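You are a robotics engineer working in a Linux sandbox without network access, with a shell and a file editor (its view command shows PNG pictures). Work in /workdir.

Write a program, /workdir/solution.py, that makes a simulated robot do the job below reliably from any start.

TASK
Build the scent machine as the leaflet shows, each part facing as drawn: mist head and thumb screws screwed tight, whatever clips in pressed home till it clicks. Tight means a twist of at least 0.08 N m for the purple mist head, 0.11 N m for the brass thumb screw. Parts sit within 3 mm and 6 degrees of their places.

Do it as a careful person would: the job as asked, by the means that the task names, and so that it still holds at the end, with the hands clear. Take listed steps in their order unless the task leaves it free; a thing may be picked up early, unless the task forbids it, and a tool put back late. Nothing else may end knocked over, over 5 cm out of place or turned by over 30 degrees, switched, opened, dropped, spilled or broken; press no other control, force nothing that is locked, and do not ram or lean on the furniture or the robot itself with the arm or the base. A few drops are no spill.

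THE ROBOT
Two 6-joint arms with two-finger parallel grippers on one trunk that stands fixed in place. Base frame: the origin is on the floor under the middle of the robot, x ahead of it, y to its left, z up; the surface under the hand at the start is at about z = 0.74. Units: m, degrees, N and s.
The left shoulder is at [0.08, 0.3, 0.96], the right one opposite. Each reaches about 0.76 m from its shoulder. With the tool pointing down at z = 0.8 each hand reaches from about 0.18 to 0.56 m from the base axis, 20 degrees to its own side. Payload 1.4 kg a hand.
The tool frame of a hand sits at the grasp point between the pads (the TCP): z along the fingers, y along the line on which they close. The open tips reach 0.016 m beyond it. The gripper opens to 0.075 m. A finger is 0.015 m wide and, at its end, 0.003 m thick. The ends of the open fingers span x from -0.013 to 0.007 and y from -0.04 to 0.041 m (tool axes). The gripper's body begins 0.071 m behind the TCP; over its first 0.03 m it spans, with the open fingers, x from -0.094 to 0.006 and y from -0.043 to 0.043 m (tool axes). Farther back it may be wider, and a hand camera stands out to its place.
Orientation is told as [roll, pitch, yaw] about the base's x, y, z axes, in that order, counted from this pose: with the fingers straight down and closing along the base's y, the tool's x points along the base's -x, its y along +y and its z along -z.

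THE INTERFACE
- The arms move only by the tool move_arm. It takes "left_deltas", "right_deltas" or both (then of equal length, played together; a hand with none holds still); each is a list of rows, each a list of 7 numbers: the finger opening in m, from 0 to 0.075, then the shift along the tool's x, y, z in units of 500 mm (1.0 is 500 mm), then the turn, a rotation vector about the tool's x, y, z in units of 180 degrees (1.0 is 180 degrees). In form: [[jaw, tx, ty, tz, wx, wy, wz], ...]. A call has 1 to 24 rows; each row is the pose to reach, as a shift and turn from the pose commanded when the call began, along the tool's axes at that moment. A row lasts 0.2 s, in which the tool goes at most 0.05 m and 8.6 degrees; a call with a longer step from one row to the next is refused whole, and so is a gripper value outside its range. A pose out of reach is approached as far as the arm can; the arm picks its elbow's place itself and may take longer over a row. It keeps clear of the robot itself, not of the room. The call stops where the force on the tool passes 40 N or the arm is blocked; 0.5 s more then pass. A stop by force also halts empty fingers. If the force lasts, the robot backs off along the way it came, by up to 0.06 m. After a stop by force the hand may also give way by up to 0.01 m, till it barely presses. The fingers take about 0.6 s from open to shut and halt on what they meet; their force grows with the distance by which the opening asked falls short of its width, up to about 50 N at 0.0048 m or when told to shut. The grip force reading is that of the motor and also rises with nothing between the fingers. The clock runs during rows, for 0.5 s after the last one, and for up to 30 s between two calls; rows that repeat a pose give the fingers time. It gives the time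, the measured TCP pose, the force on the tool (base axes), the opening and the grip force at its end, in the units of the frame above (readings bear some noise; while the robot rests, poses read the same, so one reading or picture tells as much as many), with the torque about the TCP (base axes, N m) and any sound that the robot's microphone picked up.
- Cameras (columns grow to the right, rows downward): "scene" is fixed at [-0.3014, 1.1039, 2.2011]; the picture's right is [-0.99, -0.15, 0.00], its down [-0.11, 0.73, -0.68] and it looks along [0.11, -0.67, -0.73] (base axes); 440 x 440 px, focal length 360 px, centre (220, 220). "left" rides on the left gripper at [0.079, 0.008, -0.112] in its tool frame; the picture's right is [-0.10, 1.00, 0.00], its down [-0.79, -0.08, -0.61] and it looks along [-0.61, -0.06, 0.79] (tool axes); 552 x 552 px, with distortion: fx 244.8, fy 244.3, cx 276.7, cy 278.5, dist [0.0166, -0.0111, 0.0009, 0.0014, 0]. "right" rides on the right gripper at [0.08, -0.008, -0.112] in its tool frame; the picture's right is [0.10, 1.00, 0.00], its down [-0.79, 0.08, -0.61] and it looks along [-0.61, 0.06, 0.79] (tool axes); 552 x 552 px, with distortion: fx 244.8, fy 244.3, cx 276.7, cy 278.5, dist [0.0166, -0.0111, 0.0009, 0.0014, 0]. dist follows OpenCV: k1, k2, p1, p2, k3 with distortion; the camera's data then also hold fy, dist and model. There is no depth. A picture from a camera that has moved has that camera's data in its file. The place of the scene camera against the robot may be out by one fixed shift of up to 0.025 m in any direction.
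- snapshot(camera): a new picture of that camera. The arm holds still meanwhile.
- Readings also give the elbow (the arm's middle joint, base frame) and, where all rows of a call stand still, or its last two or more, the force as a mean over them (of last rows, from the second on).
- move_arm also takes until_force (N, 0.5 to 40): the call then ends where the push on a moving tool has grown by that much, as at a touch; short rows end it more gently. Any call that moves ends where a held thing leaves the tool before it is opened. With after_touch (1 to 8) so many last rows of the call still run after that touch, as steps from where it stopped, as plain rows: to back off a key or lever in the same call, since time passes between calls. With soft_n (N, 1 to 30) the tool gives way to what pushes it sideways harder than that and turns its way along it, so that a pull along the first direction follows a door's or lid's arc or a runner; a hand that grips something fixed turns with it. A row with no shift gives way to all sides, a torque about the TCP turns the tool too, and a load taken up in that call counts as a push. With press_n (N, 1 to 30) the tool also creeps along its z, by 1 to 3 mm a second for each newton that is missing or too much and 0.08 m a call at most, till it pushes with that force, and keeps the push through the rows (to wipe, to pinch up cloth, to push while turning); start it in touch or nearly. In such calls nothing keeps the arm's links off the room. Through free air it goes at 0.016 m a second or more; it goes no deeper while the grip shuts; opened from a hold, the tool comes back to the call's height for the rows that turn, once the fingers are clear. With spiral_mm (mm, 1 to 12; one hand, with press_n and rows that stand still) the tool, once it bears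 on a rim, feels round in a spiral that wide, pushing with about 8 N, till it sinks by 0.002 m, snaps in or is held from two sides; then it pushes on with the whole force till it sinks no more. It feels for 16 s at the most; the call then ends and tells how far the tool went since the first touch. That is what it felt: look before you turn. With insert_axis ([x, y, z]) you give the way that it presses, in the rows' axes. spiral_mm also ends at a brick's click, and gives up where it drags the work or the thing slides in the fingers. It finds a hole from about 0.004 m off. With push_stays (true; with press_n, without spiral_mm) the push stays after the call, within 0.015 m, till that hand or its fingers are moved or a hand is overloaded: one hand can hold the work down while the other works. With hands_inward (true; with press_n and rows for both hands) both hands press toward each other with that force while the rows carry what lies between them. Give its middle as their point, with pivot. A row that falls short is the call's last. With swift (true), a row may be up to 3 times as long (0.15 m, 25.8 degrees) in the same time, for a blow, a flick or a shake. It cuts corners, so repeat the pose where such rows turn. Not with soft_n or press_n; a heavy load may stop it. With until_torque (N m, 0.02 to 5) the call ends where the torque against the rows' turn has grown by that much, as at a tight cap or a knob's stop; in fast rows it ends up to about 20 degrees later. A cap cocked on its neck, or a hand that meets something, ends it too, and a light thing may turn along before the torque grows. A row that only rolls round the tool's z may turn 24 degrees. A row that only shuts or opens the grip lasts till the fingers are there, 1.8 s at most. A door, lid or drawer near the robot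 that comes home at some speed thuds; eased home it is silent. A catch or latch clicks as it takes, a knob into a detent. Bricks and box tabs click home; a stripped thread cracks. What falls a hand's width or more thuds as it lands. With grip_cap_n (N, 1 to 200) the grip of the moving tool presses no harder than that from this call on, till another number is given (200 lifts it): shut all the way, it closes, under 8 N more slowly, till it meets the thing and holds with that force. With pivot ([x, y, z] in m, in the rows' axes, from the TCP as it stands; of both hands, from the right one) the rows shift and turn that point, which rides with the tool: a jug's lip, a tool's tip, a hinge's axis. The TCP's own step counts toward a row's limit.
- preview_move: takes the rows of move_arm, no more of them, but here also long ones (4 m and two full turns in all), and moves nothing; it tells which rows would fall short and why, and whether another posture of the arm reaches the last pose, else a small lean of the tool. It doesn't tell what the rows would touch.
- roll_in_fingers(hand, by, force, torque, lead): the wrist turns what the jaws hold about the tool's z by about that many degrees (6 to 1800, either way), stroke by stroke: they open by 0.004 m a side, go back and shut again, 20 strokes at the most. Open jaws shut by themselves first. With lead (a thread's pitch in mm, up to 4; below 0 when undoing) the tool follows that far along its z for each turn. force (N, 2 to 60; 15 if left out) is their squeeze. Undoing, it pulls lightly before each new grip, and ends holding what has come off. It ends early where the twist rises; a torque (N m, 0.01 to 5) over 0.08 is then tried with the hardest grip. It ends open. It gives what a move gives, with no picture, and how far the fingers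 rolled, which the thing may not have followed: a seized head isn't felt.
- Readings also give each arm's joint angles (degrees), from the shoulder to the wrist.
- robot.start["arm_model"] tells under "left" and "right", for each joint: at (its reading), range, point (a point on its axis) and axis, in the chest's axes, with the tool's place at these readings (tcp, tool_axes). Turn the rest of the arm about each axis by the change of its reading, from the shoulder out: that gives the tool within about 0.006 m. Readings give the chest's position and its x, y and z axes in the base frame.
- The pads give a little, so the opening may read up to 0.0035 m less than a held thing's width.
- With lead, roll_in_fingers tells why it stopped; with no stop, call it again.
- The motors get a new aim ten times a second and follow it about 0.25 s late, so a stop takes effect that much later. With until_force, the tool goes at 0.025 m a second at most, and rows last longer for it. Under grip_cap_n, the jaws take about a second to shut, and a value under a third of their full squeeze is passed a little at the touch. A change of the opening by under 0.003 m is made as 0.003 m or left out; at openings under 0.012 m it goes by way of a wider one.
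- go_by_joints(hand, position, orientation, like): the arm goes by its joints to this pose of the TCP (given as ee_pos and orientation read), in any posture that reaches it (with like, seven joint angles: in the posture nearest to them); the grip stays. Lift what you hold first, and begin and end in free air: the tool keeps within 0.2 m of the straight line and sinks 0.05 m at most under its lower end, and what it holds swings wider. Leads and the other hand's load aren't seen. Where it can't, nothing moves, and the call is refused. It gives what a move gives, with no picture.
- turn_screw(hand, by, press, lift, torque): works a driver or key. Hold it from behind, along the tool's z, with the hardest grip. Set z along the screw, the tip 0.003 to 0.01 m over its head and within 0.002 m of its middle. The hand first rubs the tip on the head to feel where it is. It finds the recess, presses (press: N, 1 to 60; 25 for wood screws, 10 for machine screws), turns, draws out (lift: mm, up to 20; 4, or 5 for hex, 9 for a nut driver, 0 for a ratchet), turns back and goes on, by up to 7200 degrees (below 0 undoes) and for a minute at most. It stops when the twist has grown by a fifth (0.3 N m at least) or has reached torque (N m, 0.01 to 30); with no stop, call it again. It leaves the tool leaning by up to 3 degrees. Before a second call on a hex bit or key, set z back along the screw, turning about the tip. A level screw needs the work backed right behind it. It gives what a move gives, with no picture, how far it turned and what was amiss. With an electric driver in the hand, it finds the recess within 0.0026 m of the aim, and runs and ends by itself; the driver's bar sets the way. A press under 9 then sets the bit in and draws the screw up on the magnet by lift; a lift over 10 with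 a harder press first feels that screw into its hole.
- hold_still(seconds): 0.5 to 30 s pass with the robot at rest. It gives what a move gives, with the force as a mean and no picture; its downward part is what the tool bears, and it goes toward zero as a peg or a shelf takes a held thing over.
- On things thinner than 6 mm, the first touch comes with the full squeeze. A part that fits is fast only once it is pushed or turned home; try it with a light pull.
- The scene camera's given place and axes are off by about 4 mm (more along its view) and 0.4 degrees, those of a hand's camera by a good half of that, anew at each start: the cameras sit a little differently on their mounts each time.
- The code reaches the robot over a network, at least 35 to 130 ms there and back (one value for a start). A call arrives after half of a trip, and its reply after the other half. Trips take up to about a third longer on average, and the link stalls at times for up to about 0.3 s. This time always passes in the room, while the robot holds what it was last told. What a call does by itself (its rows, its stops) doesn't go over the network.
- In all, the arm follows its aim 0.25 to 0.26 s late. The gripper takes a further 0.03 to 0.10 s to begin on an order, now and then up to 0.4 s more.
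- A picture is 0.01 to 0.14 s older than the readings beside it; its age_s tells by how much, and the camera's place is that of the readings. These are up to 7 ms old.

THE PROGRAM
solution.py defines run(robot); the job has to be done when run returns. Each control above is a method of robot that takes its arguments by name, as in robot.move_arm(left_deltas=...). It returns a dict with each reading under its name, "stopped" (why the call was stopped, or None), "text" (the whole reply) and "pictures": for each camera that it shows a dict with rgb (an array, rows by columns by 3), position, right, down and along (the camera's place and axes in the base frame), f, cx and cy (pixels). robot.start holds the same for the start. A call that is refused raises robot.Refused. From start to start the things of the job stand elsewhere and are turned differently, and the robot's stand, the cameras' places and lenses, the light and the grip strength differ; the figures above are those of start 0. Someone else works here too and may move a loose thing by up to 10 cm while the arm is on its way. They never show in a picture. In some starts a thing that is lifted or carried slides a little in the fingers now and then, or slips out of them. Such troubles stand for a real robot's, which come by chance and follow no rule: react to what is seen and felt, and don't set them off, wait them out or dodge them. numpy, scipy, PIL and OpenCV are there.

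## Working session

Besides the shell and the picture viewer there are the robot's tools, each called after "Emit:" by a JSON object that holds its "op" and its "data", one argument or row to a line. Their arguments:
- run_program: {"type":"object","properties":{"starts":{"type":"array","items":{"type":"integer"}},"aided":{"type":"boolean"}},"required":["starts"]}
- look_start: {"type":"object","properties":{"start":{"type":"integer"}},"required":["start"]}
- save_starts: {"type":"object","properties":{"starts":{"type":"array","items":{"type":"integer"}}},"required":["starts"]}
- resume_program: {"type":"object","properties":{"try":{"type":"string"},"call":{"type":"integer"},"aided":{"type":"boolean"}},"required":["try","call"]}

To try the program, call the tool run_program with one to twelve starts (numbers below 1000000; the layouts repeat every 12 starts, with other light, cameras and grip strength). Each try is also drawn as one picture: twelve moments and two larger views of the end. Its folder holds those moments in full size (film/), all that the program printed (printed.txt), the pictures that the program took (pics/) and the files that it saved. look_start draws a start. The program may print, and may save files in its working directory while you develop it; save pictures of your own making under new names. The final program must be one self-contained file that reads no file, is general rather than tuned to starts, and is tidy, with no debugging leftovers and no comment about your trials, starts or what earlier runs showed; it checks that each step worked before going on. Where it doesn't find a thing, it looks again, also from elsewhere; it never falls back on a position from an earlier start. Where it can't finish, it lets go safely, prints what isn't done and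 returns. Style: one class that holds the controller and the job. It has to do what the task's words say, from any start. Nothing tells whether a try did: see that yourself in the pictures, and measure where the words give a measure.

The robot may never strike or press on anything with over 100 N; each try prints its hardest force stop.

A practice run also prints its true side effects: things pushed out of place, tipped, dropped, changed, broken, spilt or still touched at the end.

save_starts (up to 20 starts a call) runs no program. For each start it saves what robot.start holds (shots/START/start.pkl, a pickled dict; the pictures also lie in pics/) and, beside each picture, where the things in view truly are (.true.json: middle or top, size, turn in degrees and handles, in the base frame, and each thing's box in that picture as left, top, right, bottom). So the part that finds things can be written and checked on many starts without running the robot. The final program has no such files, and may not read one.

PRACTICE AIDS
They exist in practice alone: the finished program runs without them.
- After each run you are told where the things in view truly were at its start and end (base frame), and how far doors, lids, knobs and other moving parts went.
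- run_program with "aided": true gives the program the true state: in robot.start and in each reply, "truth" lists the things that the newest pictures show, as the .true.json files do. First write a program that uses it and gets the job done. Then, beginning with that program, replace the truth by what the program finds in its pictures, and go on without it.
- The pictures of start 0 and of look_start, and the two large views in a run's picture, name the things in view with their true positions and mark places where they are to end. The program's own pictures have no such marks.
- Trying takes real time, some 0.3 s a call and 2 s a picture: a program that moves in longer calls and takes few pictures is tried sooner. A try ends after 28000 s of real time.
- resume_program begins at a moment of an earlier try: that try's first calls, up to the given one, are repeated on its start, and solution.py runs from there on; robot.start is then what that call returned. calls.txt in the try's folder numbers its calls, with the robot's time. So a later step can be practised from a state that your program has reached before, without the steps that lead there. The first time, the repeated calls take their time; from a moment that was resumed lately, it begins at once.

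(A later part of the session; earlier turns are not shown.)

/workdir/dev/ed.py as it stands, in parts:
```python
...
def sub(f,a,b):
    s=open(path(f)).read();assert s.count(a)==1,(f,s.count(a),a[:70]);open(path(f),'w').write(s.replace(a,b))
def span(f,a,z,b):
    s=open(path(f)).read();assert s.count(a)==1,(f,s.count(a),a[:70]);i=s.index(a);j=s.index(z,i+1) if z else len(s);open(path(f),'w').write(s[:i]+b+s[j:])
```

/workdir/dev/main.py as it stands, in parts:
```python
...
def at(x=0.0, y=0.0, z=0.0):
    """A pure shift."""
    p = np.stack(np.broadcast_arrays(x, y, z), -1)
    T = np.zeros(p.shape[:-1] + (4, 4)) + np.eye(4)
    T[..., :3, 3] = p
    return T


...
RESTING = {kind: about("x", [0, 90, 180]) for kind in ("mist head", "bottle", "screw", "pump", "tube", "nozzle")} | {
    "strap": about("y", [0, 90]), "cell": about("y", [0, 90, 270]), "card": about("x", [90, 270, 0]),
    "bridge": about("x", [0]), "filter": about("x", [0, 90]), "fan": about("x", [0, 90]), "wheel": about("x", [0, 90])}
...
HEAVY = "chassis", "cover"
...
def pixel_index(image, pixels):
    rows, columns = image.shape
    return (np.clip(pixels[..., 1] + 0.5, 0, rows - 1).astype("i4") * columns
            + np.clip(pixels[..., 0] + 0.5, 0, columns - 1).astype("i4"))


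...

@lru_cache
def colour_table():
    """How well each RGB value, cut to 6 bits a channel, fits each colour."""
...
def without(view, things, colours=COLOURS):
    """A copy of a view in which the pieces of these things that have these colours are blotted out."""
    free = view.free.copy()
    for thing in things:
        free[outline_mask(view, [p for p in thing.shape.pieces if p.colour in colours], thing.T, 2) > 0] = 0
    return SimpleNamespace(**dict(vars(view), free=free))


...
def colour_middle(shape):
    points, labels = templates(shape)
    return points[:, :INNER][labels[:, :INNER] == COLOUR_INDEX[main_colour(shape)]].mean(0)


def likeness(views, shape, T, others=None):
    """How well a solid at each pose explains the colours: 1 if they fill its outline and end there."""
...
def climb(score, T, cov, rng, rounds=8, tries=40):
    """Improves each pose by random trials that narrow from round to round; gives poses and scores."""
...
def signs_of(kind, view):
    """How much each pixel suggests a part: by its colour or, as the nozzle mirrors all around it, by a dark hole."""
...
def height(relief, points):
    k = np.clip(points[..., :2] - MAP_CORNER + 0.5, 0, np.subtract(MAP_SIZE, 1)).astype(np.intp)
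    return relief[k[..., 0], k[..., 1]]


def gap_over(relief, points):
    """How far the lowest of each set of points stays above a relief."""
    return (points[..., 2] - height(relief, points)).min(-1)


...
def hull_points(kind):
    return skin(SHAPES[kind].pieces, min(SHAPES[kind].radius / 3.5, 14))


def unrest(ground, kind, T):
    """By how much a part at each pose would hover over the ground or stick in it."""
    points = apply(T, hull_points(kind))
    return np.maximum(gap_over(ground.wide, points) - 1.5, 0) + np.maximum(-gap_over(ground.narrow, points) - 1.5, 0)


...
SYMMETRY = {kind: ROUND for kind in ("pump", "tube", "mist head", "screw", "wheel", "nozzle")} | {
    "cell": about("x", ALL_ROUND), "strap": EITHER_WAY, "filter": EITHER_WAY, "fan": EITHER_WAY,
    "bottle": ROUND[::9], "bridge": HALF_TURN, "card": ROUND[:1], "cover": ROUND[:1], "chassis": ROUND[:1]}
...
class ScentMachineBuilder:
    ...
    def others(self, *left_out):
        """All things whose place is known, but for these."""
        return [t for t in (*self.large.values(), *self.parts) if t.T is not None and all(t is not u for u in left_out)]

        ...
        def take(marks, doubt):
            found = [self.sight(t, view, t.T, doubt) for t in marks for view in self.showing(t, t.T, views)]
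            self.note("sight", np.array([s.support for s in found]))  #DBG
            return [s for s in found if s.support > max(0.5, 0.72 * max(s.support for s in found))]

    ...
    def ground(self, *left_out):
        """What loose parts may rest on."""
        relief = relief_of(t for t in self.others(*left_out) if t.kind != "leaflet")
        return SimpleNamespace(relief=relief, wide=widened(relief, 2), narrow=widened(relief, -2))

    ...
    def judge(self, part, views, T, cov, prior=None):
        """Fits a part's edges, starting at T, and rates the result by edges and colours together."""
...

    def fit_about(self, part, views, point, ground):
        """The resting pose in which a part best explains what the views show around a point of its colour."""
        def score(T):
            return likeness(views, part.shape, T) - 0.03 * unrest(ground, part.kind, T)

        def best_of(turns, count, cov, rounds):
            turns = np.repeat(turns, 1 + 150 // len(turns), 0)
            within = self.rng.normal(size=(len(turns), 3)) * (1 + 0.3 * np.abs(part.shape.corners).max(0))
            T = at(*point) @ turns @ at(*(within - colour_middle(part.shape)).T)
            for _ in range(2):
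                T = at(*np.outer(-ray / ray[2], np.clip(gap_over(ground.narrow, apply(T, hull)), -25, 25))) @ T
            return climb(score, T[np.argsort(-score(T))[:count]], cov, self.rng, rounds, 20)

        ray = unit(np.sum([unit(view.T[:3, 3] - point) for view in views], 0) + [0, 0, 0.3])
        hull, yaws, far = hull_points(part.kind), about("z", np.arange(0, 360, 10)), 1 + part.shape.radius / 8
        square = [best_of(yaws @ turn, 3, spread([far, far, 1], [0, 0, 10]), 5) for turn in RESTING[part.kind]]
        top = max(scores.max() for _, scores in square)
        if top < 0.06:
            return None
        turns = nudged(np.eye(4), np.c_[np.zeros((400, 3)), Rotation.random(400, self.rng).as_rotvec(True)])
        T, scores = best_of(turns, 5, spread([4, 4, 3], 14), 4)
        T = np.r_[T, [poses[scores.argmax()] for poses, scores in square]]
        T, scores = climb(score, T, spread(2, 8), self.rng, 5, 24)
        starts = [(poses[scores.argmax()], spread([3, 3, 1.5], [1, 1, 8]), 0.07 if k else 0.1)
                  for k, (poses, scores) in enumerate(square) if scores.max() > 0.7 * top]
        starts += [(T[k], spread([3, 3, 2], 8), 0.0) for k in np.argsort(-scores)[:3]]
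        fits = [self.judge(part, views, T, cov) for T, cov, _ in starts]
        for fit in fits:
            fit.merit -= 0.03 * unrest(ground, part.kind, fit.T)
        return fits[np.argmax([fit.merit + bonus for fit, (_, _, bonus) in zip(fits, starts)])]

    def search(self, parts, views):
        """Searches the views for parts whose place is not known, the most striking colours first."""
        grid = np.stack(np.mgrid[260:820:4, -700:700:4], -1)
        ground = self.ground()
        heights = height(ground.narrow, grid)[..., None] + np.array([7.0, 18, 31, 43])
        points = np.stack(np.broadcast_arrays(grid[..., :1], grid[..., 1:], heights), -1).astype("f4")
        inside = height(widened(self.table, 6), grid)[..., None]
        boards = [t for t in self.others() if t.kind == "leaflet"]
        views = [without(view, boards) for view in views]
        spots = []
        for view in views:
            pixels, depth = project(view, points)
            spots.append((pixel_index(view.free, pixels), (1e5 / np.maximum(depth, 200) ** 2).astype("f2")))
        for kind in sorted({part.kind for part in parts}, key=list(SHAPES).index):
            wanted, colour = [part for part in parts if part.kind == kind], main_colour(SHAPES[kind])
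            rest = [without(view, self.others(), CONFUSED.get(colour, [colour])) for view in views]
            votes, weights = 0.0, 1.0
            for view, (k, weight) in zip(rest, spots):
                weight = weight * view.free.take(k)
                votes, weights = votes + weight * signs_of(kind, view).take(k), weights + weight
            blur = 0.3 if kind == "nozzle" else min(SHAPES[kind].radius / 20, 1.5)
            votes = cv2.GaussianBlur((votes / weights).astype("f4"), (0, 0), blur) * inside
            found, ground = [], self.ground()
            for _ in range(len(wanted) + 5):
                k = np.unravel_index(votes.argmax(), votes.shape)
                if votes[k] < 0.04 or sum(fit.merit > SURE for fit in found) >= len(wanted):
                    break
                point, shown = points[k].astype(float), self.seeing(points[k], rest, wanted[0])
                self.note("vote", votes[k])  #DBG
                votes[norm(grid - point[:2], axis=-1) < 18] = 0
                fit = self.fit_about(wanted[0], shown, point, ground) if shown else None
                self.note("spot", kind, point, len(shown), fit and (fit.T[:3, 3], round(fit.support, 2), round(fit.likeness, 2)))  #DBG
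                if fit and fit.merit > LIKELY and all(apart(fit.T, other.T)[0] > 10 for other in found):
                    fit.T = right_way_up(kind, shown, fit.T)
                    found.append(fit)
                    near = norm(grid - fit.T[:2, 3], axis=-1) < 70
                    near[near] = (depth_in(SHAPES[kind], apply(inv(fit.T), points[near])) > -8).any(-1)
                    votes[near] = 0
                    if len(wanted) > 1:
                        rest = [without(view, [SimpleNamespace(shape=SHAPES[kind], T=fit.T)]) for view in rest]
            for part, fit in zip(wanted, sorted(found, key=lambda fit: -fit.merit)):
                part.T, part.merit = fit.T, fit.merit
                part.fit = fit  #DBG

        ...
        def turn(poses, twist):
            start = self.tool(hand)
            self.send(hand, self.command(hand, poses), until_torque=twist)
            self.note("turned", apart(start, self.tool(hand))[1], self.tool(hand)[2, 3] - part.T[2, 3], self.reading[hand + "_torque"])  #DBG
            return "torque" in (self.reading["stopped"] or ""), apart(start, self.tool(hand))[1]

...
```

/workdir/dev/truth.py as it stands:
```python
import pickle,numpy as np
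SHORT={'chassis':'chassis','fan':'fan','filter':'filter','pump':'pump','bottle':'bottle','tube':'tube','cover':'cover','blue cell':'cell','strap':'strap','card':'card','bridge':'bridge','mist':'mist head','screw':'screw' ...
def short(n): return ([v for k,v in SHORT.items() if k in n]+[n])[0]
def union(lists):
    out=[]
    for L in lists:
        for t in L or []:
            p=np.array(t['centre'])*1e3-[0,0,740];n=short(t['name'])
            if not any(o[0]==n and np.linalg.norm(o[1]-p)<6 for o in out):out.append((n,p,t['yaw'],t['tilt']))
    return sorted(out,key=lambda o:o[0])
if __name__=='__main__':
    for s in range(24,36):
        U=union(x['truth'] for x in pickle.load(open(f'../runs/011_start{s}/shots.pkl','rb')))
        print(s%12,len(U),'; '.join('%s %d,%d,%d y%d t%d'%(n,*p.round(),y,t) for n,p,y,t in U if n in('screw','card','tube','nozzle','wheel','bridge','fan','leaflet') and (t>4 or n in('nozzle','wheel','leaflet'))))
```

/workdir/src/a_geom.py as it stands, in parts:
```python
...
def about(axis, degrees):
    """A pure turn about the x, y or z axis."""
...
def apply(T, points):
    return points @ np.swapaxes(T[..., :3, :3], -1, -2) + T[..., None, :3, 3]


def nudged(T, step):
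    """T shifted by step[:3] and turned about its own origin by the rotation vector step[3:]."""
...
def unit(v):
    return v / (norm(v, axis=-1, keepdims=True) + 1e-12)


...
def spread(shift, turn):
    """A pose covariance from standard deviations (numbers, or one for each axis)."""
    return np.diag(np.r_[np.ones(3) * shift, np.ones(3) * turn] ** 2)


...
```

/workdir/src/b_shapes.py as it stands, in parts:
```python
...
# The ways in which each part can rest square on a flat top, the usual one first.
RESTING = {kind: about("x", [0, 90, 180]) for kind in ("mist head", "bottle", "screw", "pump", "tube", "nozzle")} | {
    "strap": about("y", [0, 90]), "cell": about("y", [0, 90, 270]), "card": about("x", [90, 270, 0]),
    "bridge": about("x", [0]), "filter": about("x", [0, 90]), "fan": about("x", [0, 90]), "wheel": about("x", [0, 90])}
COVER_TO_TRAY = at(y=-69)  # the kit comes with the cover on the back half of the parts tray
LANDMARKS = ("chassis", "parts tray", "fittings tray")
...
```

```bash
cd /workdir; cat src/r_job.py; cat dev/devrun.py; cat solution.py
```

```text
    # ------------------------------------------------------------ fitting a part

    def plan_install(self, part, step, shake):
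        """The cheapest way to get a part into its place: the hand that takes it, its grasp and the hand that sets it.

        The last is None where the part can only be taken up, to be laid down and taken anew.
        """
        grasps, turns, lifts = grasps_of(part.kind), SYMMETRY[part.kind], np.unique([0, step.drop])
        prices = grasps.prices + shake * self.rng.random(len(grasps.prices))
        goals = (at(z=lifts)[:, None] @ self.chassis.T @ step.place @ turns).reshape(-1, 4, 4)
        early = np.repeat(lifts > 0, len(turns)) * (0.3 + 1.5 * step.clips)
        there = {hand: self.offers(hand, part, goals, [(4, 0), (2, 0.5)], early, 1 + 10 * step.twist, rise=step.rim + 38)
                 for hand in SIDE}
        for bold in (False, True):
            here, plans = self.ways_to_take(part, bold), []
            for hand in SIDE:
                first, direct = prices + here[hand].cost, prices + here[hand].cost + there[hand].cost
                plans += [(direct.min(), hand, direct.argmin(), hand), (first.min() + 12, hand, first.argmin(), None)]
            for hand in SIDE if part.kind not in HEAVY else ():
                first, second = prices + here[hand].cost, prices + there[OTHER[hand]].cost
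                if first.min() + second.min() + HANDOVER_PRICE < min(plan[0] for plan in plans):
                    passing = self.plan_handover(hand, part, grasps, first, second)
                    if passing:
                        plans.append((passing.cost + HANDOVER_PRICE, hand, passing.first, OTHER[hand]))
            cost, hand, g, placer = min(plans, key=lambda plan: plan[0])
            if cost < 8:
                break
        self.note("plan", part.kind, cost, "bold" * bold, hand, placer, grasps.widths[g], grasps.poses[g][:3, 3], "tilts", slope(-here[hand].tool[g][:3, 2]), slope(-there[hand].tool[g][:3, 2]), [round(p[0], 1) for p in plans])  #DBG
        return SimpleNamespace(cost=cost, hand=hand, g=g, placer=placer, here=here[hand], there=there.get(placer),
                               prices=prices, stand=self.chassis.T)

    def install(self, part, step, shake):
        """Picks a part up, passes it to the other hand if need be, and lowers it into its place."""
        plan = self.plan_install(part, step, shake)
        hand, g, there = plan.hand, plan.g, plan.there
        if not np.isfinite(plan.cost):
            raise Trouble("there is no way to take the " + part.kind)
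        if part is self.cover and there:
            self.travel(hand, at(z=45) @ there.tool[g], JAW_OPEN)
            self.register(hand, 5)
            self.register(hand)
        self.pick(hand, part, plan.here, g)
        if there is None:
            raise Trouble("the %s has to be taken in another way" % part.kind)
        if plan.placer != hand:
            g = self.hand_over(hand, part, plan.prices + there.cost)
        place = inv(plan.stand) @ there.pose[g]
        place[2, 3] = step.place[2, 3]
        self.seat(plan.placer, part, step, place, there.jaw[g])

    def seat(self, hand, part, step, place, jaw):
        """Brings the held part over its place on the chassis, feels it in, pushes it home if it clips and lets go."""
        def over(lift):
            return at(z=lift) @ self.chassis.T @ place @ inv(part.grip)

        def look(doubt):
            self.check_held(hand, self.view_from(hand) if part is self.cover else self.register(hand, doubt))

        def fits_at(lift):
            T = over(lift)[None]
            return np.isfinite(self.strain(hand, T, step.rim) + crowding(self.room(), T, part.width))[0]

        self.travel(hand, over(step.rim + 32))
        look(5)
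        aside, pushes = np.zeros(2), 0
        for attempt in range(5):
            if not fits_at(step.drop + 3):
                raise Trouble("the %s cannot be put in as it is held" % part.kind)
            self.steer(hand, over(step.rim + 9))
            for _ in range(2):
                look(1)
                self.settle(hand, at(*aside) @ over(step.rim + 4), 0.6, 6)
            self.true(part.kind)  #DBG
            went_in, grip = self.feel_in(hand, part, step), part.grip
            if went_in and step.clips and pushes < 2 and fits_at(1):
                went_in, pushes = self.push_home(hand), pushes + 1
            if went_in:
                self.let_go(hand, jaw)
                return
            self.relax(hand)
            self.slide(hand, at(z=step.rim + 20 - self.lift_of(hand, step)) @ self.tool(hand), 4.0)
            look(4)
            # Where the rim has tipped the part in the fingers, the next try goes toward its lower side.
            tipped = step_between(self.tool(hand) @ grip, part.T)[3:5]
            aside = tipped[::-1] * [1, -1] if norm(tipped) > 4 else self.rng.normal(size=2) * (attempt > 0)
            aside = 1.2 * unit(aside)
        raise Trouble("the %s does not go in" % part.kind)

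    def lift_of(self, hand, step):
        """How far the held part is above its place."""
        self.note("lift", step_between(self.chassis.T @ step.place, self.tool(hand) @ self.held[hand].grip)[:3])  #DBG
        return (self.tool(hand) @ self.held[hand].grip)[2, 3] - step.place[2, 3]

    def feel_in(self, hand, part, step):
        """Lowers the held part till it bears, and feels round where that is too soon; tells whether it went in."""
        low = max(step.rest, step.drop)
        for _ in range(3):
            for lower in (self.touch_down, partial(self.bear_down, force=6)):
                lower(hand)
                if self.clicks or self.lift_of(hand, step) < step.rest + 0.2 * min(step.rim - step.rest, 13):
                    return True
            self.bear_down(hand, 6, spiral_mm=5)
            if not self.reading["stopped"]:
                return self.lift_of(hand, step) < low + 0.3 * min(step.rim - low, 13)
            if self.lift_of(hand, step) < low + 5:
                return True
        return False

    def push_home(self, hand):
        """Pushes down ever harder till there is a click, unless the tool slides off; tells whether it clicked."""
        sunk = 0.0
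        for force in (16, 24, 30, 30):
            if self.clicks or sunk > 14:
                break
            sunk += self.bear_down(hand, force, 8)
            self.note("pushed", sunk)  #DBG
            if self.reading["stopped"]:
                break
        return self.clicks > 0

    def is_in(self, part, step):
        """Looks from two sides whether a part sits in its place, and notes it if so."""
        part.place = None
        if part.T is None or norm((part.T - self.chassis.T @ step.place)[:2, 3]) > 15:
            return False
        places = step.place @ SYMMETRY[part.kind]
        place = places[apart(self.chassis.T @ places, part.T)[1].argmin()]
        hand, views = min(SIDE, key=self.parked.get), []
        for _ in range(2):
            T = self.viewpoint(hand, (self.chassis.T @ place)[:3, 3] + [0, 0, 6 + 45 * (part is self.cover)], views, 140, part)
            if T is not None:
                self.travel(hand, T, JAW_OPEN)
            before = self.chassis.T
            view = self.view_from(hand) if part is self.cover else self.register(hand, 3)
            for earlier in views:
                earlier.T = self.chassis.T @ inv(before) @ earlier.T
            views.append(view)
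        goal = self.chassis.T @ place
        fits = [self.judge(part, views, at(z=lift) @ goal, spread([1.5, 1.5, 2.5], 3))
                for lift in np.arange(0, min(step.rim, 16) + 1, 3.5)]
        if part is not self.cover:
            for tip in (12, 0), (-12, 0), (0, 12), (0, -12):
                fits.append(self.judge(part, views, nudged(goal, [0, 0, 5, *tip, 0]), spread(3, 5)))
                fits[-1].merit -= 0.04
            fits.append(self.refit(part, views, at(z=4) @ goal, spread(3, 8)))
            fits[-1].merit -= 0.04
        fit = max(fits, key=lambda fit: fit.merit)
        off, part.T = step_between(goal, fit.T), fit.T
        self.note("is_in", part.kind, fit.merit, fit.support, off)  #DBG
        self.true(part.kind)  #DBG
        for view in views: self.picture(view, part, fit.T, "in")  #DBG
        shift, turn, lift = (6, 2, 5.5) if part is self.cover else (3, 7, step.rest + 2.5)
        if fit.merit > LIKELY and norm(off[:2]) < shift and norm(off[3:]) < turn and off[2] < lift:
            part.T, part.place, part.lift = goal, place, off[2]
        return part.place is not None

    def press(self, part):
        """Presses a part home with the shut fingertips, till it clicks."""
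        yaw, pitch = (a.ravel() for a in np.meshgrid(np.arange(0, 360, 15), (0, 15, 30, -15)))
        top = apply(part.place, part.shape.corners)[:, 2].max() + max(part.lift, 0)
        poses = at(*part.place[:2, 3], top) @ about("z", yaw) @ about("y", -pitch) @ DOWN @ at(np.where(pitch > 0, 3, -1), 0, -16)
        T = self.chassis.T @ poses
        across = 2 * np.abs(poses[:, 0, 0]) * (part.kind in ("cell", "card"))
        price = crowding(self.room(part), at(z=1) @ T, 0) + across + np.abs(pitch) / 20 + 0.3 * self.rng.random(len(T))
        cost = {hand: price + self.strain(hand, T) + self.parked[hand]
                + np.abs(self.reach(hand, T)[0] - self.joints(hand)).max(1) / 200 for hand in SIDE}
        hand = min(SIDE, key=lambda hand: cost[hand].min())
        pose = poses[cost[hand].argmin()]
        self.set_jaw(hand, 0, grip_cap_n=15)
        self.travel(hand, at(z=25) @ self.chassis.T @ pose)
        self.register(hand, 4)
        self.steer(hand, at(z=9) @ self.chassis.T @ pose)
        self.register(hand)
        self.settle(hand, at(z=5) @ self.chassis.T @ pose, 0.8, 5)
        self.touch_down(hand)
        self.note("touched", step_between(self.chassis.T @ pose, self.tool(hand)))  #DBG
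        if (self.tool(hand) - self.chassis.T @ pose)[2, 3] > -12:
            self.push_home(hand)
        self.relax(hand)
        self.slide(hand, at(z=25) @ self.tool(hand))
        if not self.clicks:
            raise Trouble("the %s did not click" % part.kind)

    def tighten(self, part, step):
        """Takes a part from straight above and screws it in, half a turn at a time, till it holds its twist."""
        def arc(hand):
            T = at(*part.T[:3, 3] + [0, 0, z]) @ about("z", -np.arange(0, 720, 7.5)) @ DOWN @ at(-PAD)
            q, spare = self.reach(hand, T)
            runs = np.array([np.cumprod(spare[k:k + 25] > 4).sum() for k in range(48)])
            k = np.argmax(runs - np.abs(SIDE[hand] * q[:48, 5] - 92) / 1000)
            if runs[k] < 9:
                return T[:0], -np.inf
            return T[k:k + runs[k]], runs[k] + spare[k:k + runs[k]].min() / 100

        def turn(poses, twist):
            start = self.tool(hand)
            self.send(hand, self.command(hand, poses), until_torque=twist)
            self.note("turned", apart(start, self.tool(hand))[1], self.tool(hand)[2, 3] - part.T[2, 3], self.reading[hand + "_torque"])  #DBG
            return "torque" in (self.reading["stopped"] or ""), apart(start, self.tool(hand))[1]

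        z, width, force = KNURLS[part.kind]
        hand, firm, done = max(SIDE, key=lambda hand: arc(hand)[1]), False, False
        T = arc(hand)[0]
        if not len(T):
            raise Trouble("the %s is too far off to be turned" % part.kind)
        self.travel(hand, at(z=25) @ T[0], width + 14)
        self.register(hand, 5)
        for _ in range(int(50 / len(T) * step.rest / step.pitch) + 8):
            self.register(hand)
            T = arc(hand)[0]
            if not len(T):
                break
            self.steer(hand, T[0], 3)
            self.settle(hand, T[0], 1.0)
            self.shut(hand, part, width, force)
            stopped, angle = turn(at(z=-np.minimum(np.arange(len(T) - 1), 4)) @ T[1:], 1.15 * step.twist)
            done, firm = firm and stopped and angle < 50, stopped
            if stopped and not done:
                self.relax(hand)
                turn(self.tool(hand) @ at(PAD) @ about("z", np.arange(1, 21)) @ at(-PAD), 0.2)
            self.relax(hand)
            self.set_jaw(hand, width + 14)
            if done:
                break
            self.play(hand, self.command(hand, at(z=3) @ T[apart(T, self.tool(hand))[1].argmin()::-1]))
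        self.slide(hand, at(z=30) @ self.tool(hand))
        if not (self.is_in(part, step) and part.lift < 2 and done):
            raise Trouble("the %s is not tight" % part.kind)

    # ------------------------------------------------------------ the job

    def next_part(self, kind):
        """A loose part of this kind, freshly located; of several, the least tried, and then the highest."""
        if kind == "cover":
            self.locate_large(self.cover)
            return self.cover
        loose = [part for part in self.parts if part.kind == kind and part.place is None]
        part = min(loose, key=lambda part: (np.inf, 0) if part.T is None else (
            part.tries * (beside_chassis(self.chassis.T, part) > 0), -part.T[2, 3]))
        part.tries += 1
        self.locate(part)
        return part

    def complete(self, step):
        """Carries out one step of the leaflet, starting over from what is seen whenever something goes wrong."""
        part, presses = None, 0
        for attempt in range(10):
            try:
                if attempt:
                    self.recover()
                if part and self.is_in(part, step) and presses > 1 and part.lift > 2:
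                    part.place = None
                if part is None or part.place is None:
                    part, presses = self.next_part(step.kind), 0
                    self.install(part, step, 0.4 * attempt)
                    if not self.is_in(part, step):
                        raise Trouble("the %s does not sit in its place" % step.kind)
                if step.clips and not self.clicks:
                    presses += 1
                    self.press(part)
                if step.twist:
                    self.tighten(part, step)
                return
            except Trouble as trouble:
                self.note("TROUBLE", trouble)  #DBG
                print("Starting over, since %s." % trouble)
        raise Trouble("the %s could not be fitted" % step.kind)

    def prepare(self):
        """Takes stock and, if it can, brings the chassis within easy reach."""
        self.take_stock()
        for attempt in range(3):
            try:
                if attempt:
                    self.recover()
                return self.bring_chassis()
            except Trouble as trouble:
                self.note("TROUBLE", trouble)  #DBG
                print("Starting over, since %s." % trouble)
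        self.recover()

    def stand_clear(self):
        """Takes both hands away from the work, empty."""
        for attempt in range(3):
            try:
                if attempt or any(self.held.values()):
                    self.machine_known = True
                    self.recover()
                for hand in sorted(SIDE, key=self.parked.get):
                    self.park(hand)
                return
            except Trouble as trouble:
                print("Standing clear again, since %s." % trouble)

    def build(self):
        todo = list(STEPS)
        try:
            self.prepare()
            while todo:
                self.complete(todo[0])
                todo.pop(0)
            print("The scent machine is built.")
        except Trouble as trouble:
            print("Giving up, since %s. Not done: %s." % (trouble, ", ".join(step.kind for step in todo)))
        self.stand_clear()


def run(robot):
    ScentMachineBuilder(robot).build()
"""development wrapper: logs calls, records pictures, checkpoints"""
import os;os.environ['OMP_NUM_THREADS']='1';os.environ['OPENBLAS_NUM_THREADS']='1'
import sys,pickle,time,traceback,shutil,zlib;sys.path.insert(0,'/workdir/dev')
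import main
from main import *
cv2.setNumThreads(1);main.print=lambda *a:None
np.set_printoptions(precision=2,suppress=True,linewidth=200,legacy='1.25')
def fmt(w): return ' '.join('%.2f'%x if isinstance(x,float) else str(x) for x in w).replace('array','')
class Spy:
    def __init__(s,robot,n=0):s.r=robot;s.n=n;s.start=robot.start;s.Refused=robot.Refused;s.log=open('log.txt','a',buffering=1);s.t0=time.time();s.truth=None;s.seen={}
    def __getattr__(s,k):
        def f(**a):
            s.n+=1;r=getattr(s.r,k)(**a)
            if r.get('truth'):
                s.truth=r['truth']
                for t in s.truth:s.seen[t['name'],tuple(np.round(np.array(t['centre'])*100))]=t
            if k!='snapshot':
                h=a.get('hand') or ('left' if 'left_deltas' in a else 'right')
                extra=[l for l in r['text'].split('\n') if not l.startswith(('clock','left_','right_','chest')) and 'joints allow' not in l]
                s.log.write('#%d t%.0f %s %s %s F%s w%.1f g%.0f %s\n'%(s.n,r['clock'],k,h[0],{x:(len(y) if 'deltas' in x else y) for x,y in a.items() if x not in('hand','insert_axis','position','orientation','like')},r[h+'_force'],r[h+'_gripper_width']*1e3,r[h+'_grip_force'],' | '.join(extra).replace('; the commanded pose is now the measured one','').replace('tool went since the first touch','went')))
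            return r
        return f
class Dev(ScentMachineBuilder):
    def note(s,*w):s.robot.log.write('  '+fmt(w)+'\n')
    def snap(s,hand):
        v=super().snap(hand);v.n=s.robot.n;s.note('snap #%d'%v.n,hand);return v
    def picture(s,view,part,T,label):
        import off
        r=min(max(part.shape.radius*1.4,35),130);os.makedirs('c',exist_ok=True)
        cv2.imwrite('c/%04d_%s.png'%(view.n,label),off.crop(view,T[:3,3],r,[(part.shape,T)],300,'%d %s %s'%(view.n,label,part.kind),s.others(part)))
    def true(s,*kinds):
        from truth import short
        L=[(short(t['name']),np.array(t['centre'])*1e3-[0,0,740],t['yaw'],t['tilt']) for t in s.robot.truth or []]
        C=[at(p[0],p[1],0)@about('z',y) for n,p,y,t in L if n=='chassis']
        for n,p,y,t in L:
            if n in kinds and (n!='cell' or p[2]>24 or len(kinds)>1):
                if C and n!='chassis' and norm(p[:2]-C[0][:2,3])<135:s.note('TRUE(ch)',n,apply(inv(C[0]),p[None])[0],'yaw %.0f tilt %.1f'%((y-step_between(np.eye(4),C[0])[5]+180)%360-180,t))
                elif n=='chassis' or not C:s.note('TRUE',n,p,'yaw %.0f tilt %.1f'%(y,t))
    def save(s,tag):
        d={k:v for k,v in vars(s).items() if k not in('robot','last_room','views') or k=='views' and tag=='stock'};d['reading']={k:v for k,v in s.reading.items() if k!='pictures'}
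        A=[*s.large.values(),*s.parts];d['truth']=getattr(s.robot,'seen',None)
        for t in A:t.shape=None
        open('ck_%s.pkl'%tag,'wb').write(zlib.compress(pickle.dumps((s.robot.n,d)),1))
        for t in A:t.shape=SHAPES[t.kind]
        s.note('CHECKPOINT',tag,'call',s.robot.n,'clock %.0f real %.0f cpu %.0f'%(s.reading['clock'],time.time()-s.robot.t0,time.process_time()))
    def complete(s,step):
        k=[x is step for x in STEPS].index(True);s.save('s%d'%k);s.note('STEP',k,step.kind);super().complete(step);s.note('DONE',k,step.kind)
    def go(s,first=0,last=99):
        try:
            if first<0:s.prepare()
            for step in STEPS[max(first,0):last]:s.complete(step)
            s.save('end');s.stand_clear()
        except Exception:s.note('EXC',traceback.format_exc()[-900:])
def restore(path,robot=None):
    n,d=pickle.loads(zlib.decompress(open(path,'rb').read()));b=Dev.__new__(Dev);vars(b).update(d);b.last_room=(None,None)
    for t in [*b.large.values(),*b.parts]:t.shape=SHAPES[t.kind]
    if robot:b.robot=Spy(robot,n)
    else:b.note=b.picture=lambda *w:None
    return b
import sys;sys.path.insert(0,'/workdir/dev')
from devrun import *
def run(robot):
    restore('/workdir/runs/039_start42/ck_end.pkl',robot).go(6,99)
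```

```bash
cd /workdir/dev; ls; cat t_plan.py t_find.py t4.py look3.py; cat off.py | head -60; cat st.py
```

```text
__pycache__
base.py
build.py
cal24.pkl
cal25.pkl
cal26.pkl
cal27.pkl
cal28.pkl
cal29.pkl
cal30.pkl
cal31.pkl
cal32.pkl
cal33.pkl
cal34.pkl
cal35.pkl
calib0.py
ch2.pkl
collect.py
cr.py
devrun.py
ed.py
edges.py
eng.py
fitch.py
fitch2.py
fitch3.py
fitch4.py
fitcover.py
fitfinger.py
fitfinger2.py
fitparts.py
fittray.py
found36.pkl
found37.pkl
found38.pkl
found39.pkl
found40.pkl
found41.pkl
found42.pkl
found43.pkl
found44.pkl
found45.pkl
found46.pkl
found47.pkl
geo0.py
kin0.py
leaf.py
lg.py
look2.py
look3.py
main.py
maps.py
mont.py
mp.py
off.py
parts24.pkl
parts25.pkl
parts26.pkl
parts27.pkl
parts28.pkl
parts29.pkl
parts30.pkl
parts31.pkl
parts32.pkl
parts33.pkl
parts34.pkl
parts35.pkl
parts36.pkl
parts37.pkl
parts38.pkl
parts39.pkl
parts40.pkl
parts41.pkl
show_truth.py
st.py
t1.py
t2.py
t3.py
t4.py
t_cal.py
t_find.py
t_plan.py
truth.py
vw.py
why.py
"""offline: plans the whole job on the found poses of each layout"""
from t_find import *
def found(n,again=False):
    b=stock(n);f=f'found{n}.pkl'
    if again or not os.path.exists(f):
        b.search(b.parts,b.views);print(n,report(b));pickle.dump([p.T for p in b.parts],open(f,'wb'))
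    for p,T in zip(b.parts,pickle.load(open(f,'rb'))):p.T=T
    b.chassis.place=np.eye(4);b.stand=np.eye(4);b.held=dict.fromkeys(SIDE);b.drift={h:np.eye(4) for h in SIDE};b.rng=np.random.default_rng(0);b.cover.tries=0
    return b
def plan_all(b):
    o=[];t=time.time();pl=b.plan_stand()
    if pl:
        aside=[p for p in b.others(*b.large.values()) if beside_chassis(pl.stand,p)<ELBOW_ROOM]
        o.append('stand %.0f %s aside %s'%(pl.cost,step_between(np.eye(4),pl.stand)[[0,1,5]].round(),[p.kind for p in aside]));b.stand=pl.stand
        for p in aside:
            P,c=b.resting_places('left' if p.T[1,3]>0 else 'right',p);p.T=P[c.argmin()]
        b.move_machine(pl.stand)
    for step in STEPS:
        L=[p for p in(*b.parts,b.cover) if p.kind==step.kind and p.place is None and p.T is not None]
        if not L:o.append(step.kind+' MISSING');continue
        p=max(L,key=lambda p:p.T[2,3]);pl=b.plan_install(p,step,0)
        o.append('%s %.1f%s'%(step.kind[:4],pl.cost,'' if pl.placer==pl.hand else 'H' if pl.placer else 'DOWN'))
        p.place=step.place;p.T=b.chassis.T@step.place
    return ' '.join(o)+' (%.0fs)'%(time.time()-t)
if __name__=='__main__':
    for n in sys.argv[1:]:
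        if n!='again':print(n,plan_all(found(n,'again' in sys.argv)),flush=True)
from devrun import *
from off import crop,show
from truth import union
import glob
def stock(n):
    f=sorted(glob.glob(f'/workdir/runs/*_start{n}/ck_stock.pkl'))[-1]
    _,d=pickle.loads(zlib.decompress(open(f,'rb').read()))
    if 'things' in d:
        d['large']={k:d['things'][k] for k in("chassis","cover","fittings tray","parts tray","leaflet")};d['chassis'],d['cover']=d['large']['chassis'],d['large']['cover'];d['marks']=[]
        for v in d['views']:v.screens=()
    b=Dev.__new__(Dev);vars(b).update(d);b.last_room=(None,None);b.note=b.picture=lambda *w:None
    for t in b.large.values():t.shape=SHAPES[t.kind];vars(t).setdefault('place',None)
    b.parts=[thing_of(s.kind) for s in STEPS if s.kind!='cover']
    U=[x['truth'] for x in pickle.load(open(f'/workdir/runs/011_start{24+int(n)%12}/shots.pkl','rb'))]
    b.truth=union(U+[list((d.get('truth') or {}).values())])
    K=[k for k in('chassis','cover','fittings tray') if any(t[0]==k for t in b.truth)]
    A=np.array([[p for n,p,y,_ in b.truth if n==k][0][:2] for k in K]);B=np.array([b.large[k].T[:2,3] for k in K])
    A0,B0=A.mean(0),B.mean(0);a,c=A-A0,B-B0;R=about('z',np.degrees(np.arctan2((a[:,0]*c[:,1]-a[:,1]*c[:,0]).sum(),(a*c).sum())))[:2,:2]
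    b.truth=[(k,np.r_[R@(p[:2]-A0)+B0,p[2]],y,t) for k,p,y,t in b.truth]
    return b
def report(b):
    out=[]
    for p in b.parts:
        c=[(norm(x-(p.T[:3,3] if p.T is not None else 0)),t,x) for k,x,y,t in b.truth if k==p.kind]
        if p.T is None:out.append('%s MISSING %s'%(p.kind,c[0][2].round() if c else ''));continue
        e,t,x=min(c,key=lambda a:a[0]) if c else (-1,0,0)
        mt=slope(p.T[:3,2]);bad=e>9 or e<0 or p.merit<.85 or (p.kind!='cell' and min(abs(mt-t),abs(abs(mt-t)-90)if p.kind in('bridge','fan') else 99,abs(mt+t-180)if p.kind in('wheel','filter','fan','strap','bridge') else 99)>8)
        if bad:out.append('%s e%.0f tilt %.0f/%.0f sup %.2f like %.2f'%(p.kind,e,mt,t,p.fit.support,p.fit.likeness))
    return '; '.join(out)
if __name__=='__main__':
  for n in sys.argv[1:]:
    b=stock(n)
    if len(sys.argv)==2:b.note=lambda *w:print(fmt(w))
    t=time.time();b.search(b.parts,b.views)
    print(n,len(b.views),'%.1fs'%(time.time()-t),report(b),flush=True)
    pickle.dump([p.T for p in b.parts],open(f'found{n}.pkl','wb'))
from t_plan import *
for a in sys.argv[1:]:
    n,kind=a.split(':');kind=kind.replace('_',' ');b=found(n);part=[p for p in b.parts if p.kind==kind][0]
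    order=list(SHAPES)
    for p in b.parts:
        if order.index(p.kind)>=order.index(kind):p.T=None
    print(a,[p.round() for k,p,y,t in b.truth if k==kind]);L=[]
    b.note=lambda *w:L.append('%.2f'%w[1] if w[0]=='vote' else '%s %s;'%(w[2].round(),w[4] and '%.2f %.2f'%w[4][1:]))
    b.search([part],b.views);print('  ',' '.join(L))
from t_plan import *
ims=[]
for a in sys.argv[1:]:
    n,kind=a.split(':');kind=kind.replace('_',' ');b=found(n);part=[p for p in b.parts if p.kind==kind][0]
    P=[p for k,p,y,t in b.truth if k==kind];P=P[0] if P else part.T[:3,3]
    V=b.seeing(P,b.views,part,3);V=(V*3)[:3]
    ims+=[crop(v,P,36,[(part.shape,part.T)] if part.T is not None and j==0 else [],200,label='%s d%.0f'%(a,norm(v.T[:3,3]-P))) for j,v in enumerate(V)]
show(ims,9)
# offline helpers on top of main.py
import sys,pickle,time;sys.path.insert(0,'/workdir/dev')
import main
from main import *
np.set_printoptions(precision=2,suppress=True,linewidth=170)
def mmT(T): T=T.copy();T[:3,3]=T[:3,3]*1e3-[0,0,740];return T
def camT(p):
    C=at(*(np.array(p['position'])*1e3-[0,0,740]));C[:3,:3]=Rotation.from_matrix(np.array([p['right'],p['down'],p['along']]).T).as_matrix();return C
def tile(ims,cols):
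    ims=list(ims)
    while len(ims)%cols: ims.append(np.zeros_like(ims[0]))
    return np.vstack([np.hstack(ims[i:i+cols]) for i in range(0,len(ims),cols)])
def crop(view,P,half,items=(),n=300,label='',others=(),gamma=.8):
    """zoomed crop about world point P with edge overlays; items=(shape,T)"""
    u,d=project(view,np.asarray(P,float));r=half*view.focal[0]/d;k=n/(2*r)
    M=np.array([[k,0,n/2-k*u[0]],[0,k,n/2-k*u[1]]]);im=cv2.warpAffine(view.image.astype('f4')/64,M,(n,n),flags=cv2.INTER_CUBIC)
    im=np.ascontiguousarray((np.clip(im/255,0,1)**gamma*255).astype('u1')[...,::-1])
    for j,(shape,T) in enumerate(items):
        i,_=visible_edges(view,shape,T,[o for o in others if o.T is not T])
        for x in project(view,apply(T,shape.points[i]))[0]@M[:,:2].T+M[:,2]: cv2.circle(im,(int(x[0]*16),int(x[1]*16)),11,((0,255,255),(255,0,255))[j>0],-1,cv2.LINE_AA,4)
    im=np.ascontiguousarray(im[::-1,::-1]);cv2.putText(im,label,(3,12),0,.4,(255,255,255),1)
    return im
def show(ims,cols,name='m'): cv2.imwrite(f'/workdir/pics/{name}.png',tile(ims,cols))
def rawview(p):
    K=np.array([[p['f'],0,p['cx']],[0,p['fy'],p['cy']],[0,0,1]])
    m=cv2.initUndistortRectifyMap(K,np.array(p['dist']),None,K,(552,552),cv2.CV_32FC2)[0]
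    im=cv2.GaussianBlur(cv2.remap(p['rgb'].astype('f4'),m,None,cv2.INTER_CUBIC),(0,0),.5)
    free=np.zeros((552,552),'u1');free[4:-4,4:-4]=1
    return SimpleNamespace(image=im,T=camT(p),focal=K[[0,1],[0,1]],centre=K[:2,2],free=free,hand=p.get('hand'))
def bundle(build,par,free,obs,rounds=(2.5,2,1.5,1.2),sig=1.0,spacing=1.5,quiet=False):
    """obs: list of namespaces(pairs=[(view,key,others)],T,cov,prior); build(par,key)->pieces. refines poses and parameters"""
    for R in rounds:
        cache={};M=[]
        for o in obs:
            rows=[]
            for view,key,others in o.pairs:
                if key not in cache:
                    S=solid(build(par,key),spacing);dP=[]
                    for k in free:
                        dV=(np.concatenate([p.corners.reshape(-1,3) for p in build(dict(par,**{k:par[k]+.1}),key)])-S.corners)/.1
                        dP.append(dV[S.ends[:,0]]*(1-S.share[:,None])+dV[S.ends[:,1]]*S.share[:,None])
                    cache[key]=S,np.array(dP)
                S,dP=cache[key];sm=visible_edges(view,S,o.T,others)
                if not len(sm[0]):continue
                J,d,c,sz=edge_terms(view,S,o.T,sm,o.T[:3,3],R)
                rows.append((J[:,:6],np.einsum('kij,ij->ik',dP[:,sm[0]],J[:,:3]@o.T[:3,:3]),d,c*sz/.36))
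            if rows:M.append((o,*map(np.concatenate,zip(*rows))))
        x=np.zeros(len(free));xs=[np.zeros(6)]*len(M)
        for it in range(6):
            H=np.eye(len(free))*sig;g=-x*sig;keep=[]
            for (o,A,B,d,w),xi in zip(M,xs):
                r=d-A@xi-B@x;W=w/(1+(r/(R/4))**2);P=inv(o.cov);Hi=inv(A.T@(A*W[:,None])+P);C=A.T@(B*W[:,None]);gi=A.T@(W*r)+P@(step_between(o.T,o.prior)-xi)
                H+=B.T@(B*W[:,None])-C.T@Hi@C;g+=B.T@(W*r)-C.T@Hi@gi;keep.append((Hi,C,gi))
            dx=np.linalg.solve(H,g);x+=dx;xs=[xi+Hi@(gi-C@dx) for xi,(Hi,C,gi) in zip(xs,keep)]
        for k,v in zip(free,x):par[k]+=v
        for m,xi in zip(M,xs):m[0].T=nudged(m[0].T,xi)
    sd=np.sqrt(np.diag(inv(H)))
    if not quiet:print(' '.join('%s=%.2f(%.2f)'%(k,par[k],e) for k,e in zip(free,sd)),'| med res %.2f'%np.median(np.abs(np.concatenate([m[3][m[4]>.5] for m in M]))))
def classes(v,names):
    cols=[(255,255,255),(0,0,255),(0,255,0),(255,0,0),(0,255,255),(255,0,255),(255,255,0),(0,128,255)];o=np.zeros(v.image.shape)
"""st.py run [regex] : per start, the lines that matter"""
import sys,glob,re
pat=sys.argv[2] if len(sys.argv)>2 else 'TROUBLE|EXC|Error|File|CHECKPOINT end'
for d in sorted(glob.glob('/workdir/runs/%s_*'%sys.argv[1])):
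    try:L=[l.rstrip() for l in open(d+'/log.txt')]
    except OSError:continue
    done=[l.split()[1] for l in L if l.startswith('  DONE')];print('==',d.split('/')[-1],'done',done[:1],done[-1:]);n='';step=''
    for l in L:
        m=re.match(r'#(\d+)|  snap #(\d+)',l)
        if m:n=m.group(1) or m.group(2)
        if l.startswith('  STEP'):step=l.split()[1]
        if re.search(pat,l):print(' s%s #%s'%(step,n),re.sub(r' +',' ',re.sub(r"'?(left|right)_deltas'?: ",'n',l).replace("'",'').replace('move_arm ',''))[:230])
```

```bash
cd /workdir/dev; cat ed.py build.py mp.py; python3 build.py; time python3 t4.py 37:tube 38:tube 47:tube 40:fan 37:nozzle 46:nozzle
```

```text
"""sub(file, old, new): exact unique replacement in src/; span(file, start, end, new): replaces from start up to (not including) end"""
import glob
def path(f): return glob.glob('/workdir/src/%s*.py'%f)[0]
def sub(f,a,b):
    s=open(path(f)).read();assert s.count(a)==1,(f,s.count(a),a[:70]);open(path(f),'w').write(s.replace(a,b))
def span(f,a,z,b):
    s=open(path(f)).read();assert s.count(a)==1,(f,s.count(a),a[:70]);i=s.index(a);j=s.index(z,i+1) if z else len(s);open(path(f),'w').write(s[:i]+b+s[j:])
"""python3 dev/build.py [final]: joins src/*.py into dev/main.py (and, with 'final', strips #DBG lines into solution.py)"""
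import glob,sys
src=''.join(open(f).read() for f in sorted(glob.glob('/workdir/src/[a-z]_*.py')))
open('/workdir/dev/main.py','w').write(src)
if 'final' in sys.argv:
    open('/workdir/solution.py','w').write(''.join(l for l in src.splitlines(True) if '#DBG' not in l).rstrip()+'\n')
from t_find import *
def ortho(b,views,z=0):
    P=np.stack(np.broadcast_arrays(*np.mgrid[250:850:2,-700:700:2],z),-1).astype('f4');num=0;den=1e-9
    for v in views:
        px,d=project(v,P);w=pick_pixels(without(v,b.others(*b.parts)).free,px)*(200/np.maximum(d,100))**4
        num=num+w[...,None]*v.image.reshape(-1,3)[pixel_index(v.free,px)]/64;den=den+w
    return np.clip(num/den[...,None],0,255).astype('u1')[...,::-1].copy()
def draw(b,im):
    f=lambda p:((np.asarray(p)[...,:2]-[250,-700])/2)[...,::-1].astype('i4')
    for t in b.others():
        cv2.polylines(im,[cv2.convexHull(f(apply(t.T,t.shape.corners)))],True,(0,255,255) if t.kind in b.large else (255,0,255))
    c=cv2.findContours(b.table,cv2.RETR_EXTERNAL,cv2.CHAIN_APPROX_SIMPLE)[0][0][:,0,::-1]+MAP_CORNER
    cv2.polylines(im,[f(c)],True,(0,0,255))
    return im[::-1,::-1]
if __name__=='__main__':
    ims=[]
    for n in sys.argv[1:]:
        b=stock(n);im=ortho(b,b.views);c=restore(glob.glob(f'/workdir/runs/*_start{n}/ck_s0.pkl')[-1]);ims.append(draw(c,im))
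    show(ims,2)
37:tube [array([ 668., -293.,   29.])]
   0.37 [ 532. -148.   23.] 0.19 0.11; 0.36 [608.  16.  23.] 0.22 0.17; 0.33 [644.  12.   7.] 0.25 0.14; 0.33 [ 520. -132.   23.] 0.24 0.09; 0.32 [644. -20.  23.] 0.21 0.14; 0.31 [652. -52.  23.] 0.18 0.15;
38:tube [array([ 630., -180.,   11.])]
   0.39 [664.  32.  23.] 0.28 0.16; 0.36 [500. -36.  23.] 0.12 0.13; 0.35 [664.  52.  23.] 0.27 0.12; 0.34 [672.  -8.  23.] 0.40 0.20; 0.32 [668.  12.  23.] 0.36 0.17; 0.32 [496. -16.  23.] 0.11 0.15;
47:tube [array([ 410., -222.,   33.])]
   0.40 [580. -36.  23.] 0.24 0.22; 0.39 [ 600. -120.   37.] 0.26 0.16; 0.37 [608.  20.  23.] 0.18 0.15; 0.32 [616.  40.  23.] 0.22 0.17; 0.32 [600. -36.  10.] 0.22 0.18; 0.31 [612. -12.  10.] 0.21 0.15;
40:fan [array([ 416., -397.,   23.])]
   0.50 [464. 260.  13.] 0.14 0.23; 0.46 [564. 356.  13.] 0.25 0.20; 0.45 [ 496. -124.   21.] 0.32 0.29; 0.45 [560. -96.  21.] 0.20 0.23; 0.43 [456. 360.  13.] 0.24 0.23; 0.41 [584. 356.  13.] 0.23 0.22;
37:nozzle [array([503.,  86.,   9.])]
   0.78 [504.  84.  18.] 0.58 0.25; 0.76 [ 448. -440.   18.] 0.27 0.25; 0.70 [620. -64.  21.] 0.17 0.39; 0.69 [652. -36.  21.] 0.18 0.36; 0.65 [ 564. -156.   23.] 0.32 0.27; 0.64 [ 656. -380.   43.] 0.25 0.06;
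46:nozzle [array([421.,  91.,   9.])]
   0.79 [420.  92.  18.] 0.64 0.21; 0.76 [484.   4.  23.] 0.25 0.34; 0.69 [524.   0.  23.] 0.34 0.29; 0.69 [ 412. -440.   14.] 0.30 0.27; 0.64 [540. 280. 101.] 0.35 0.39; 0.60 [544. 260. 101.] 0.40 0.45;
real	0m23.366s
user	0m20.147s
sys	0m0.994s
```

```bash
cd /workdir/dev; python3 - <<'E'
from ed import *
span('n','    def fit_about(','    def search(','''    def fit_about(self, part, views, point, ground):
        """The resting pose in which a part best explains what the views show around a point of its colour."""
        def score(T):
            return likeness(views, part.shape, T) - 0.03 * unrest(ground, part.kind, T)

        def best_of(turns, count, cov, rounds):
            turns = np.repeat(turns, 1 + 300 // len(turns), 0)
            within = self.rng.normal(size=(len(turns), 3)) * (1 + 0.3 * np.abs(part.shape.corners).max(0))
            T = at(*point) @ turns @ at(*(within - colour_middle(part.shape)).T)
            for _ in range(2):
                T = at(*np.outer(-ray / ray[2], np.clip(gap_over(ground.narrow, apply(T, hull)), -25, 25))) @ T
            return climb(score, T[np.argsort(-score(T))[:count]], cov, self.rng, rounds, 20)

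        def tried(T, cov):
            fit = self.judge(part, views, T, cov)
            fit.merit -= 0.03 * unrest(ground, part.kind, fit.T)
            fit.rank = fit.merit - oddness(part.kind, fit.T)
            return fit

        ray = unit(np.sum([unit(view.T[:3, 3] - point) for view in views], 0) + [0, 0, 0.3])
        hull, yaws, far = hull_points(part.kind), about("z", np.arange(0, 360, 10)), 1 + part.shape.radius / 8
        square = [best_of(yaws @ turn, 4, spread([far, far, 1], [0, 0, 10]), 5) for turn in RESTING[part.kind]]
        top = max(scores.max() for _, scores in square)
        if top < 0.06:
            return None
        turns = nudged(np.eye(4), np.c_[np.zeros((400, 3)), Rotation.random(400, self.rng).as_rotvec(True)])
        T, scores = best_of(turns, 5, spread([4, 4, 3], 14), 4)
        T = np.r_[T, [poses[scores.argmax()] for poses, scores in square]]
        T, scores = climb(score, T, spread(2, 8), self.rng, 5, 24)
        flat, free = spread([3, 3, 1.5], [1, 1, 8]), spread([3, 3, 2], 8)
        fits = [tried(T[k], free) for k in np.argsort(-scores)[:3]]
        fits += [tried(poses[k], flat) for n, (poses, scores) in enumerate(square)
                 for k in np.argsort(-scores)[:2] if scores[k] > 0.6 * top or n == 0]
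        if part.kind == "nozzle":
            fits.append(tried(at(*point[:2], height(ground.narrow, point) + 9.5), flat))
        best = max(fits, key=lambda fit: fit.rank)
        if best.merit > 0.5:
            starts = nudged(best.T, np.outer([0, 0, 0, 90, 180, 270], [0, 0, 0, 0, 0, 1]))
            starts = np.r_[starts[3:], climb(score, starts, spread([far, far, 2], [3, 3, 8]), self.rng, 6, 30)[0]]
            fits += [tried(T, spread([3, 3, 2], 5)) for T in starts]
        return max(fits, key=lambda fit: fit.rank)

''')
sub('n','''                votes, weights = votes + weight * signs_of(kind, view).take(k), weights + weight
''','''                votes, weights = votes + weight * (signs_of(kind, view) * open_ground).take(k), weights + weight
''')
sub('n','for view, (k, weight) in zip(rest, spots):','for view, (k, weight, open_ground) in zip(rest, spots):')
sub('n','''            spots.append((pixel_index(view.free, pixels), (1e5 / np.maximum(depth, 200) ** 2).astype("f2")))
''','''            spots.append((pixel_index(view.free, pixels), (1e5 / np.maximum(depth, 200) ** 2).astype("f2"),
                          np.float32(0.3) + np.float32(0.7) * without(view, bulky).free))
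''')
sub('n','''        spots = []
''','''        bulky, spots = [t for t in self.others() if t.kind in HEAVY], []
''')
sub('n','for _ in range(len(wanted) + 5):','for _ in range(len(wanted) + 11):')
sub('n','''            for part, fit in zip(wanted, sorted(found, key=lambda fit: -fit.merit)):''','''            for part, fit in zip(wanted, sorted(found, key=lambda fit: -fit.rank)):''')
span('b','RESTING = ','COVER_TO_TRAY','''RESTING = {kind: about("x", [0, 90]) for kind in ("bottle", "pump", "nozzle", "filter", "fan", "wheel")} | {
    "strap": about("y", [0, 90]), "cell": about("y", [0, 90, 270]), "card": about("x", [90, 270, 0]),
    "bridge": about("x", [0]), "mist head": about("x", [90, 0, 180]), "screw": about("x", [0, 90, 180]),
    "tube": about("x", [0, 90, 180])}
''')
sub('e','''@lru_cache
def hand_skin''','''def oddness(kind, T):
    """How unusual it is for a part to lie at T."""
    up = T[2, :3]
    square = [np.abs(SYMMETRY[kind][:, :3, :3] @ turn[2, :3] - up).max(1).min() < 0.1 for turn in RESTING[kind]]
    top_heavy = kind in ("bottle", "pump", "nozzle")
    return 0.0 if square[0] else 0.1 - 0.07 * any(square) + top_heavy * (0.1 + 0.3 * (up[2] < -0.5))


@lru_cache
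def hand_skin''')
E
python3 build.py; (python3 t_find.py 36 37 38 39 40 41 > /tmp/a.txt 2>&1 &) ; python3 t_find.py 42 43 44 45 46 47; sleep 8; cat /tmp/a.txt
```

```text
42 43 48.7s pump e1 tilt 0/0 sup 0.65 like 0.23
43 46 36.7s filter e2 tilt 90/0 sup 0.81 like 0.44
44 46 33.9s pump e3 tilt 1/0 sup 0.63 like 0.17
45 43 62.9s filter e8 tilt 1/0 sup 0.50 like 0.29; fan e1 tilt 1/0 sup 0.64 like 0.30
46 43 37.9s filter e5 tilt 6/0 sup 0.45 like 0.32; nozzle e2 tilt 3/0 sup 0.65 like 0.21
47 43 34.6s filter e7 tilt 1/0 sup 0.57 like 0.36; pump e3 tilt 1/0 sup 0.71 like 0.17
36 42 42.8s filter e6 tilt 1/0 sup 0.60 like 0.36; nozzle e2 tilt 1/0 sup 0.65 like 0.22
37 41 74.5s card e7 tilt 80/71 sup 0.46 like 0.62; filter MISSING [ 450. -378.   28.]; fan e3 tilt 90/0 sup 0.78 like 0.39; bottle e2 tilt 2/0 sup 0.55 like 0.65; pump e4 tilt 1/0 sup 0.67 like 0.28; tube MISSING [ 668. -293.   29.]; wheel e-1 tilt 1/0 sup 0.84 like 0.65; nozzle e4 tilt 1/0 sup 0.68 like 0.24
38 45 47.1s nozzle e4 tilt 1/0 sup 0.66 like 0.17
39 41 40.2s wheel e-1 tilt 2/0 sup 0.57 like 0.53; nozzle e-1 tilt 0/0 sup 0.53 like 0.20
40 41 55.0s cell e17 tilt 87/99 sup 0.85 like 0.67; filter e11 tilt 7/10 sup 0.49 like 0.34; fan MISSING [ 416. -397.   23.]; tube e7 tilt 2/0 sup 0.62 like 0.32; wheel e-1 tilt 0/0 sup 0.92 like 0.44
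```

```bash
cd /workdir/dev; cat /tmp/a.txt | tail -1; python3 look3.py 37:filter 37:tube 40:fan 45:filter 46:filter 47:filter 36:filter 40:filter 37:card && echo ok
```

```text
41 42 46.5s cell e59 tilt 2/9 sup 0.87 like 0.62; filter e5 tilt 1/0 sup 0.57 like 0.44
ok
```

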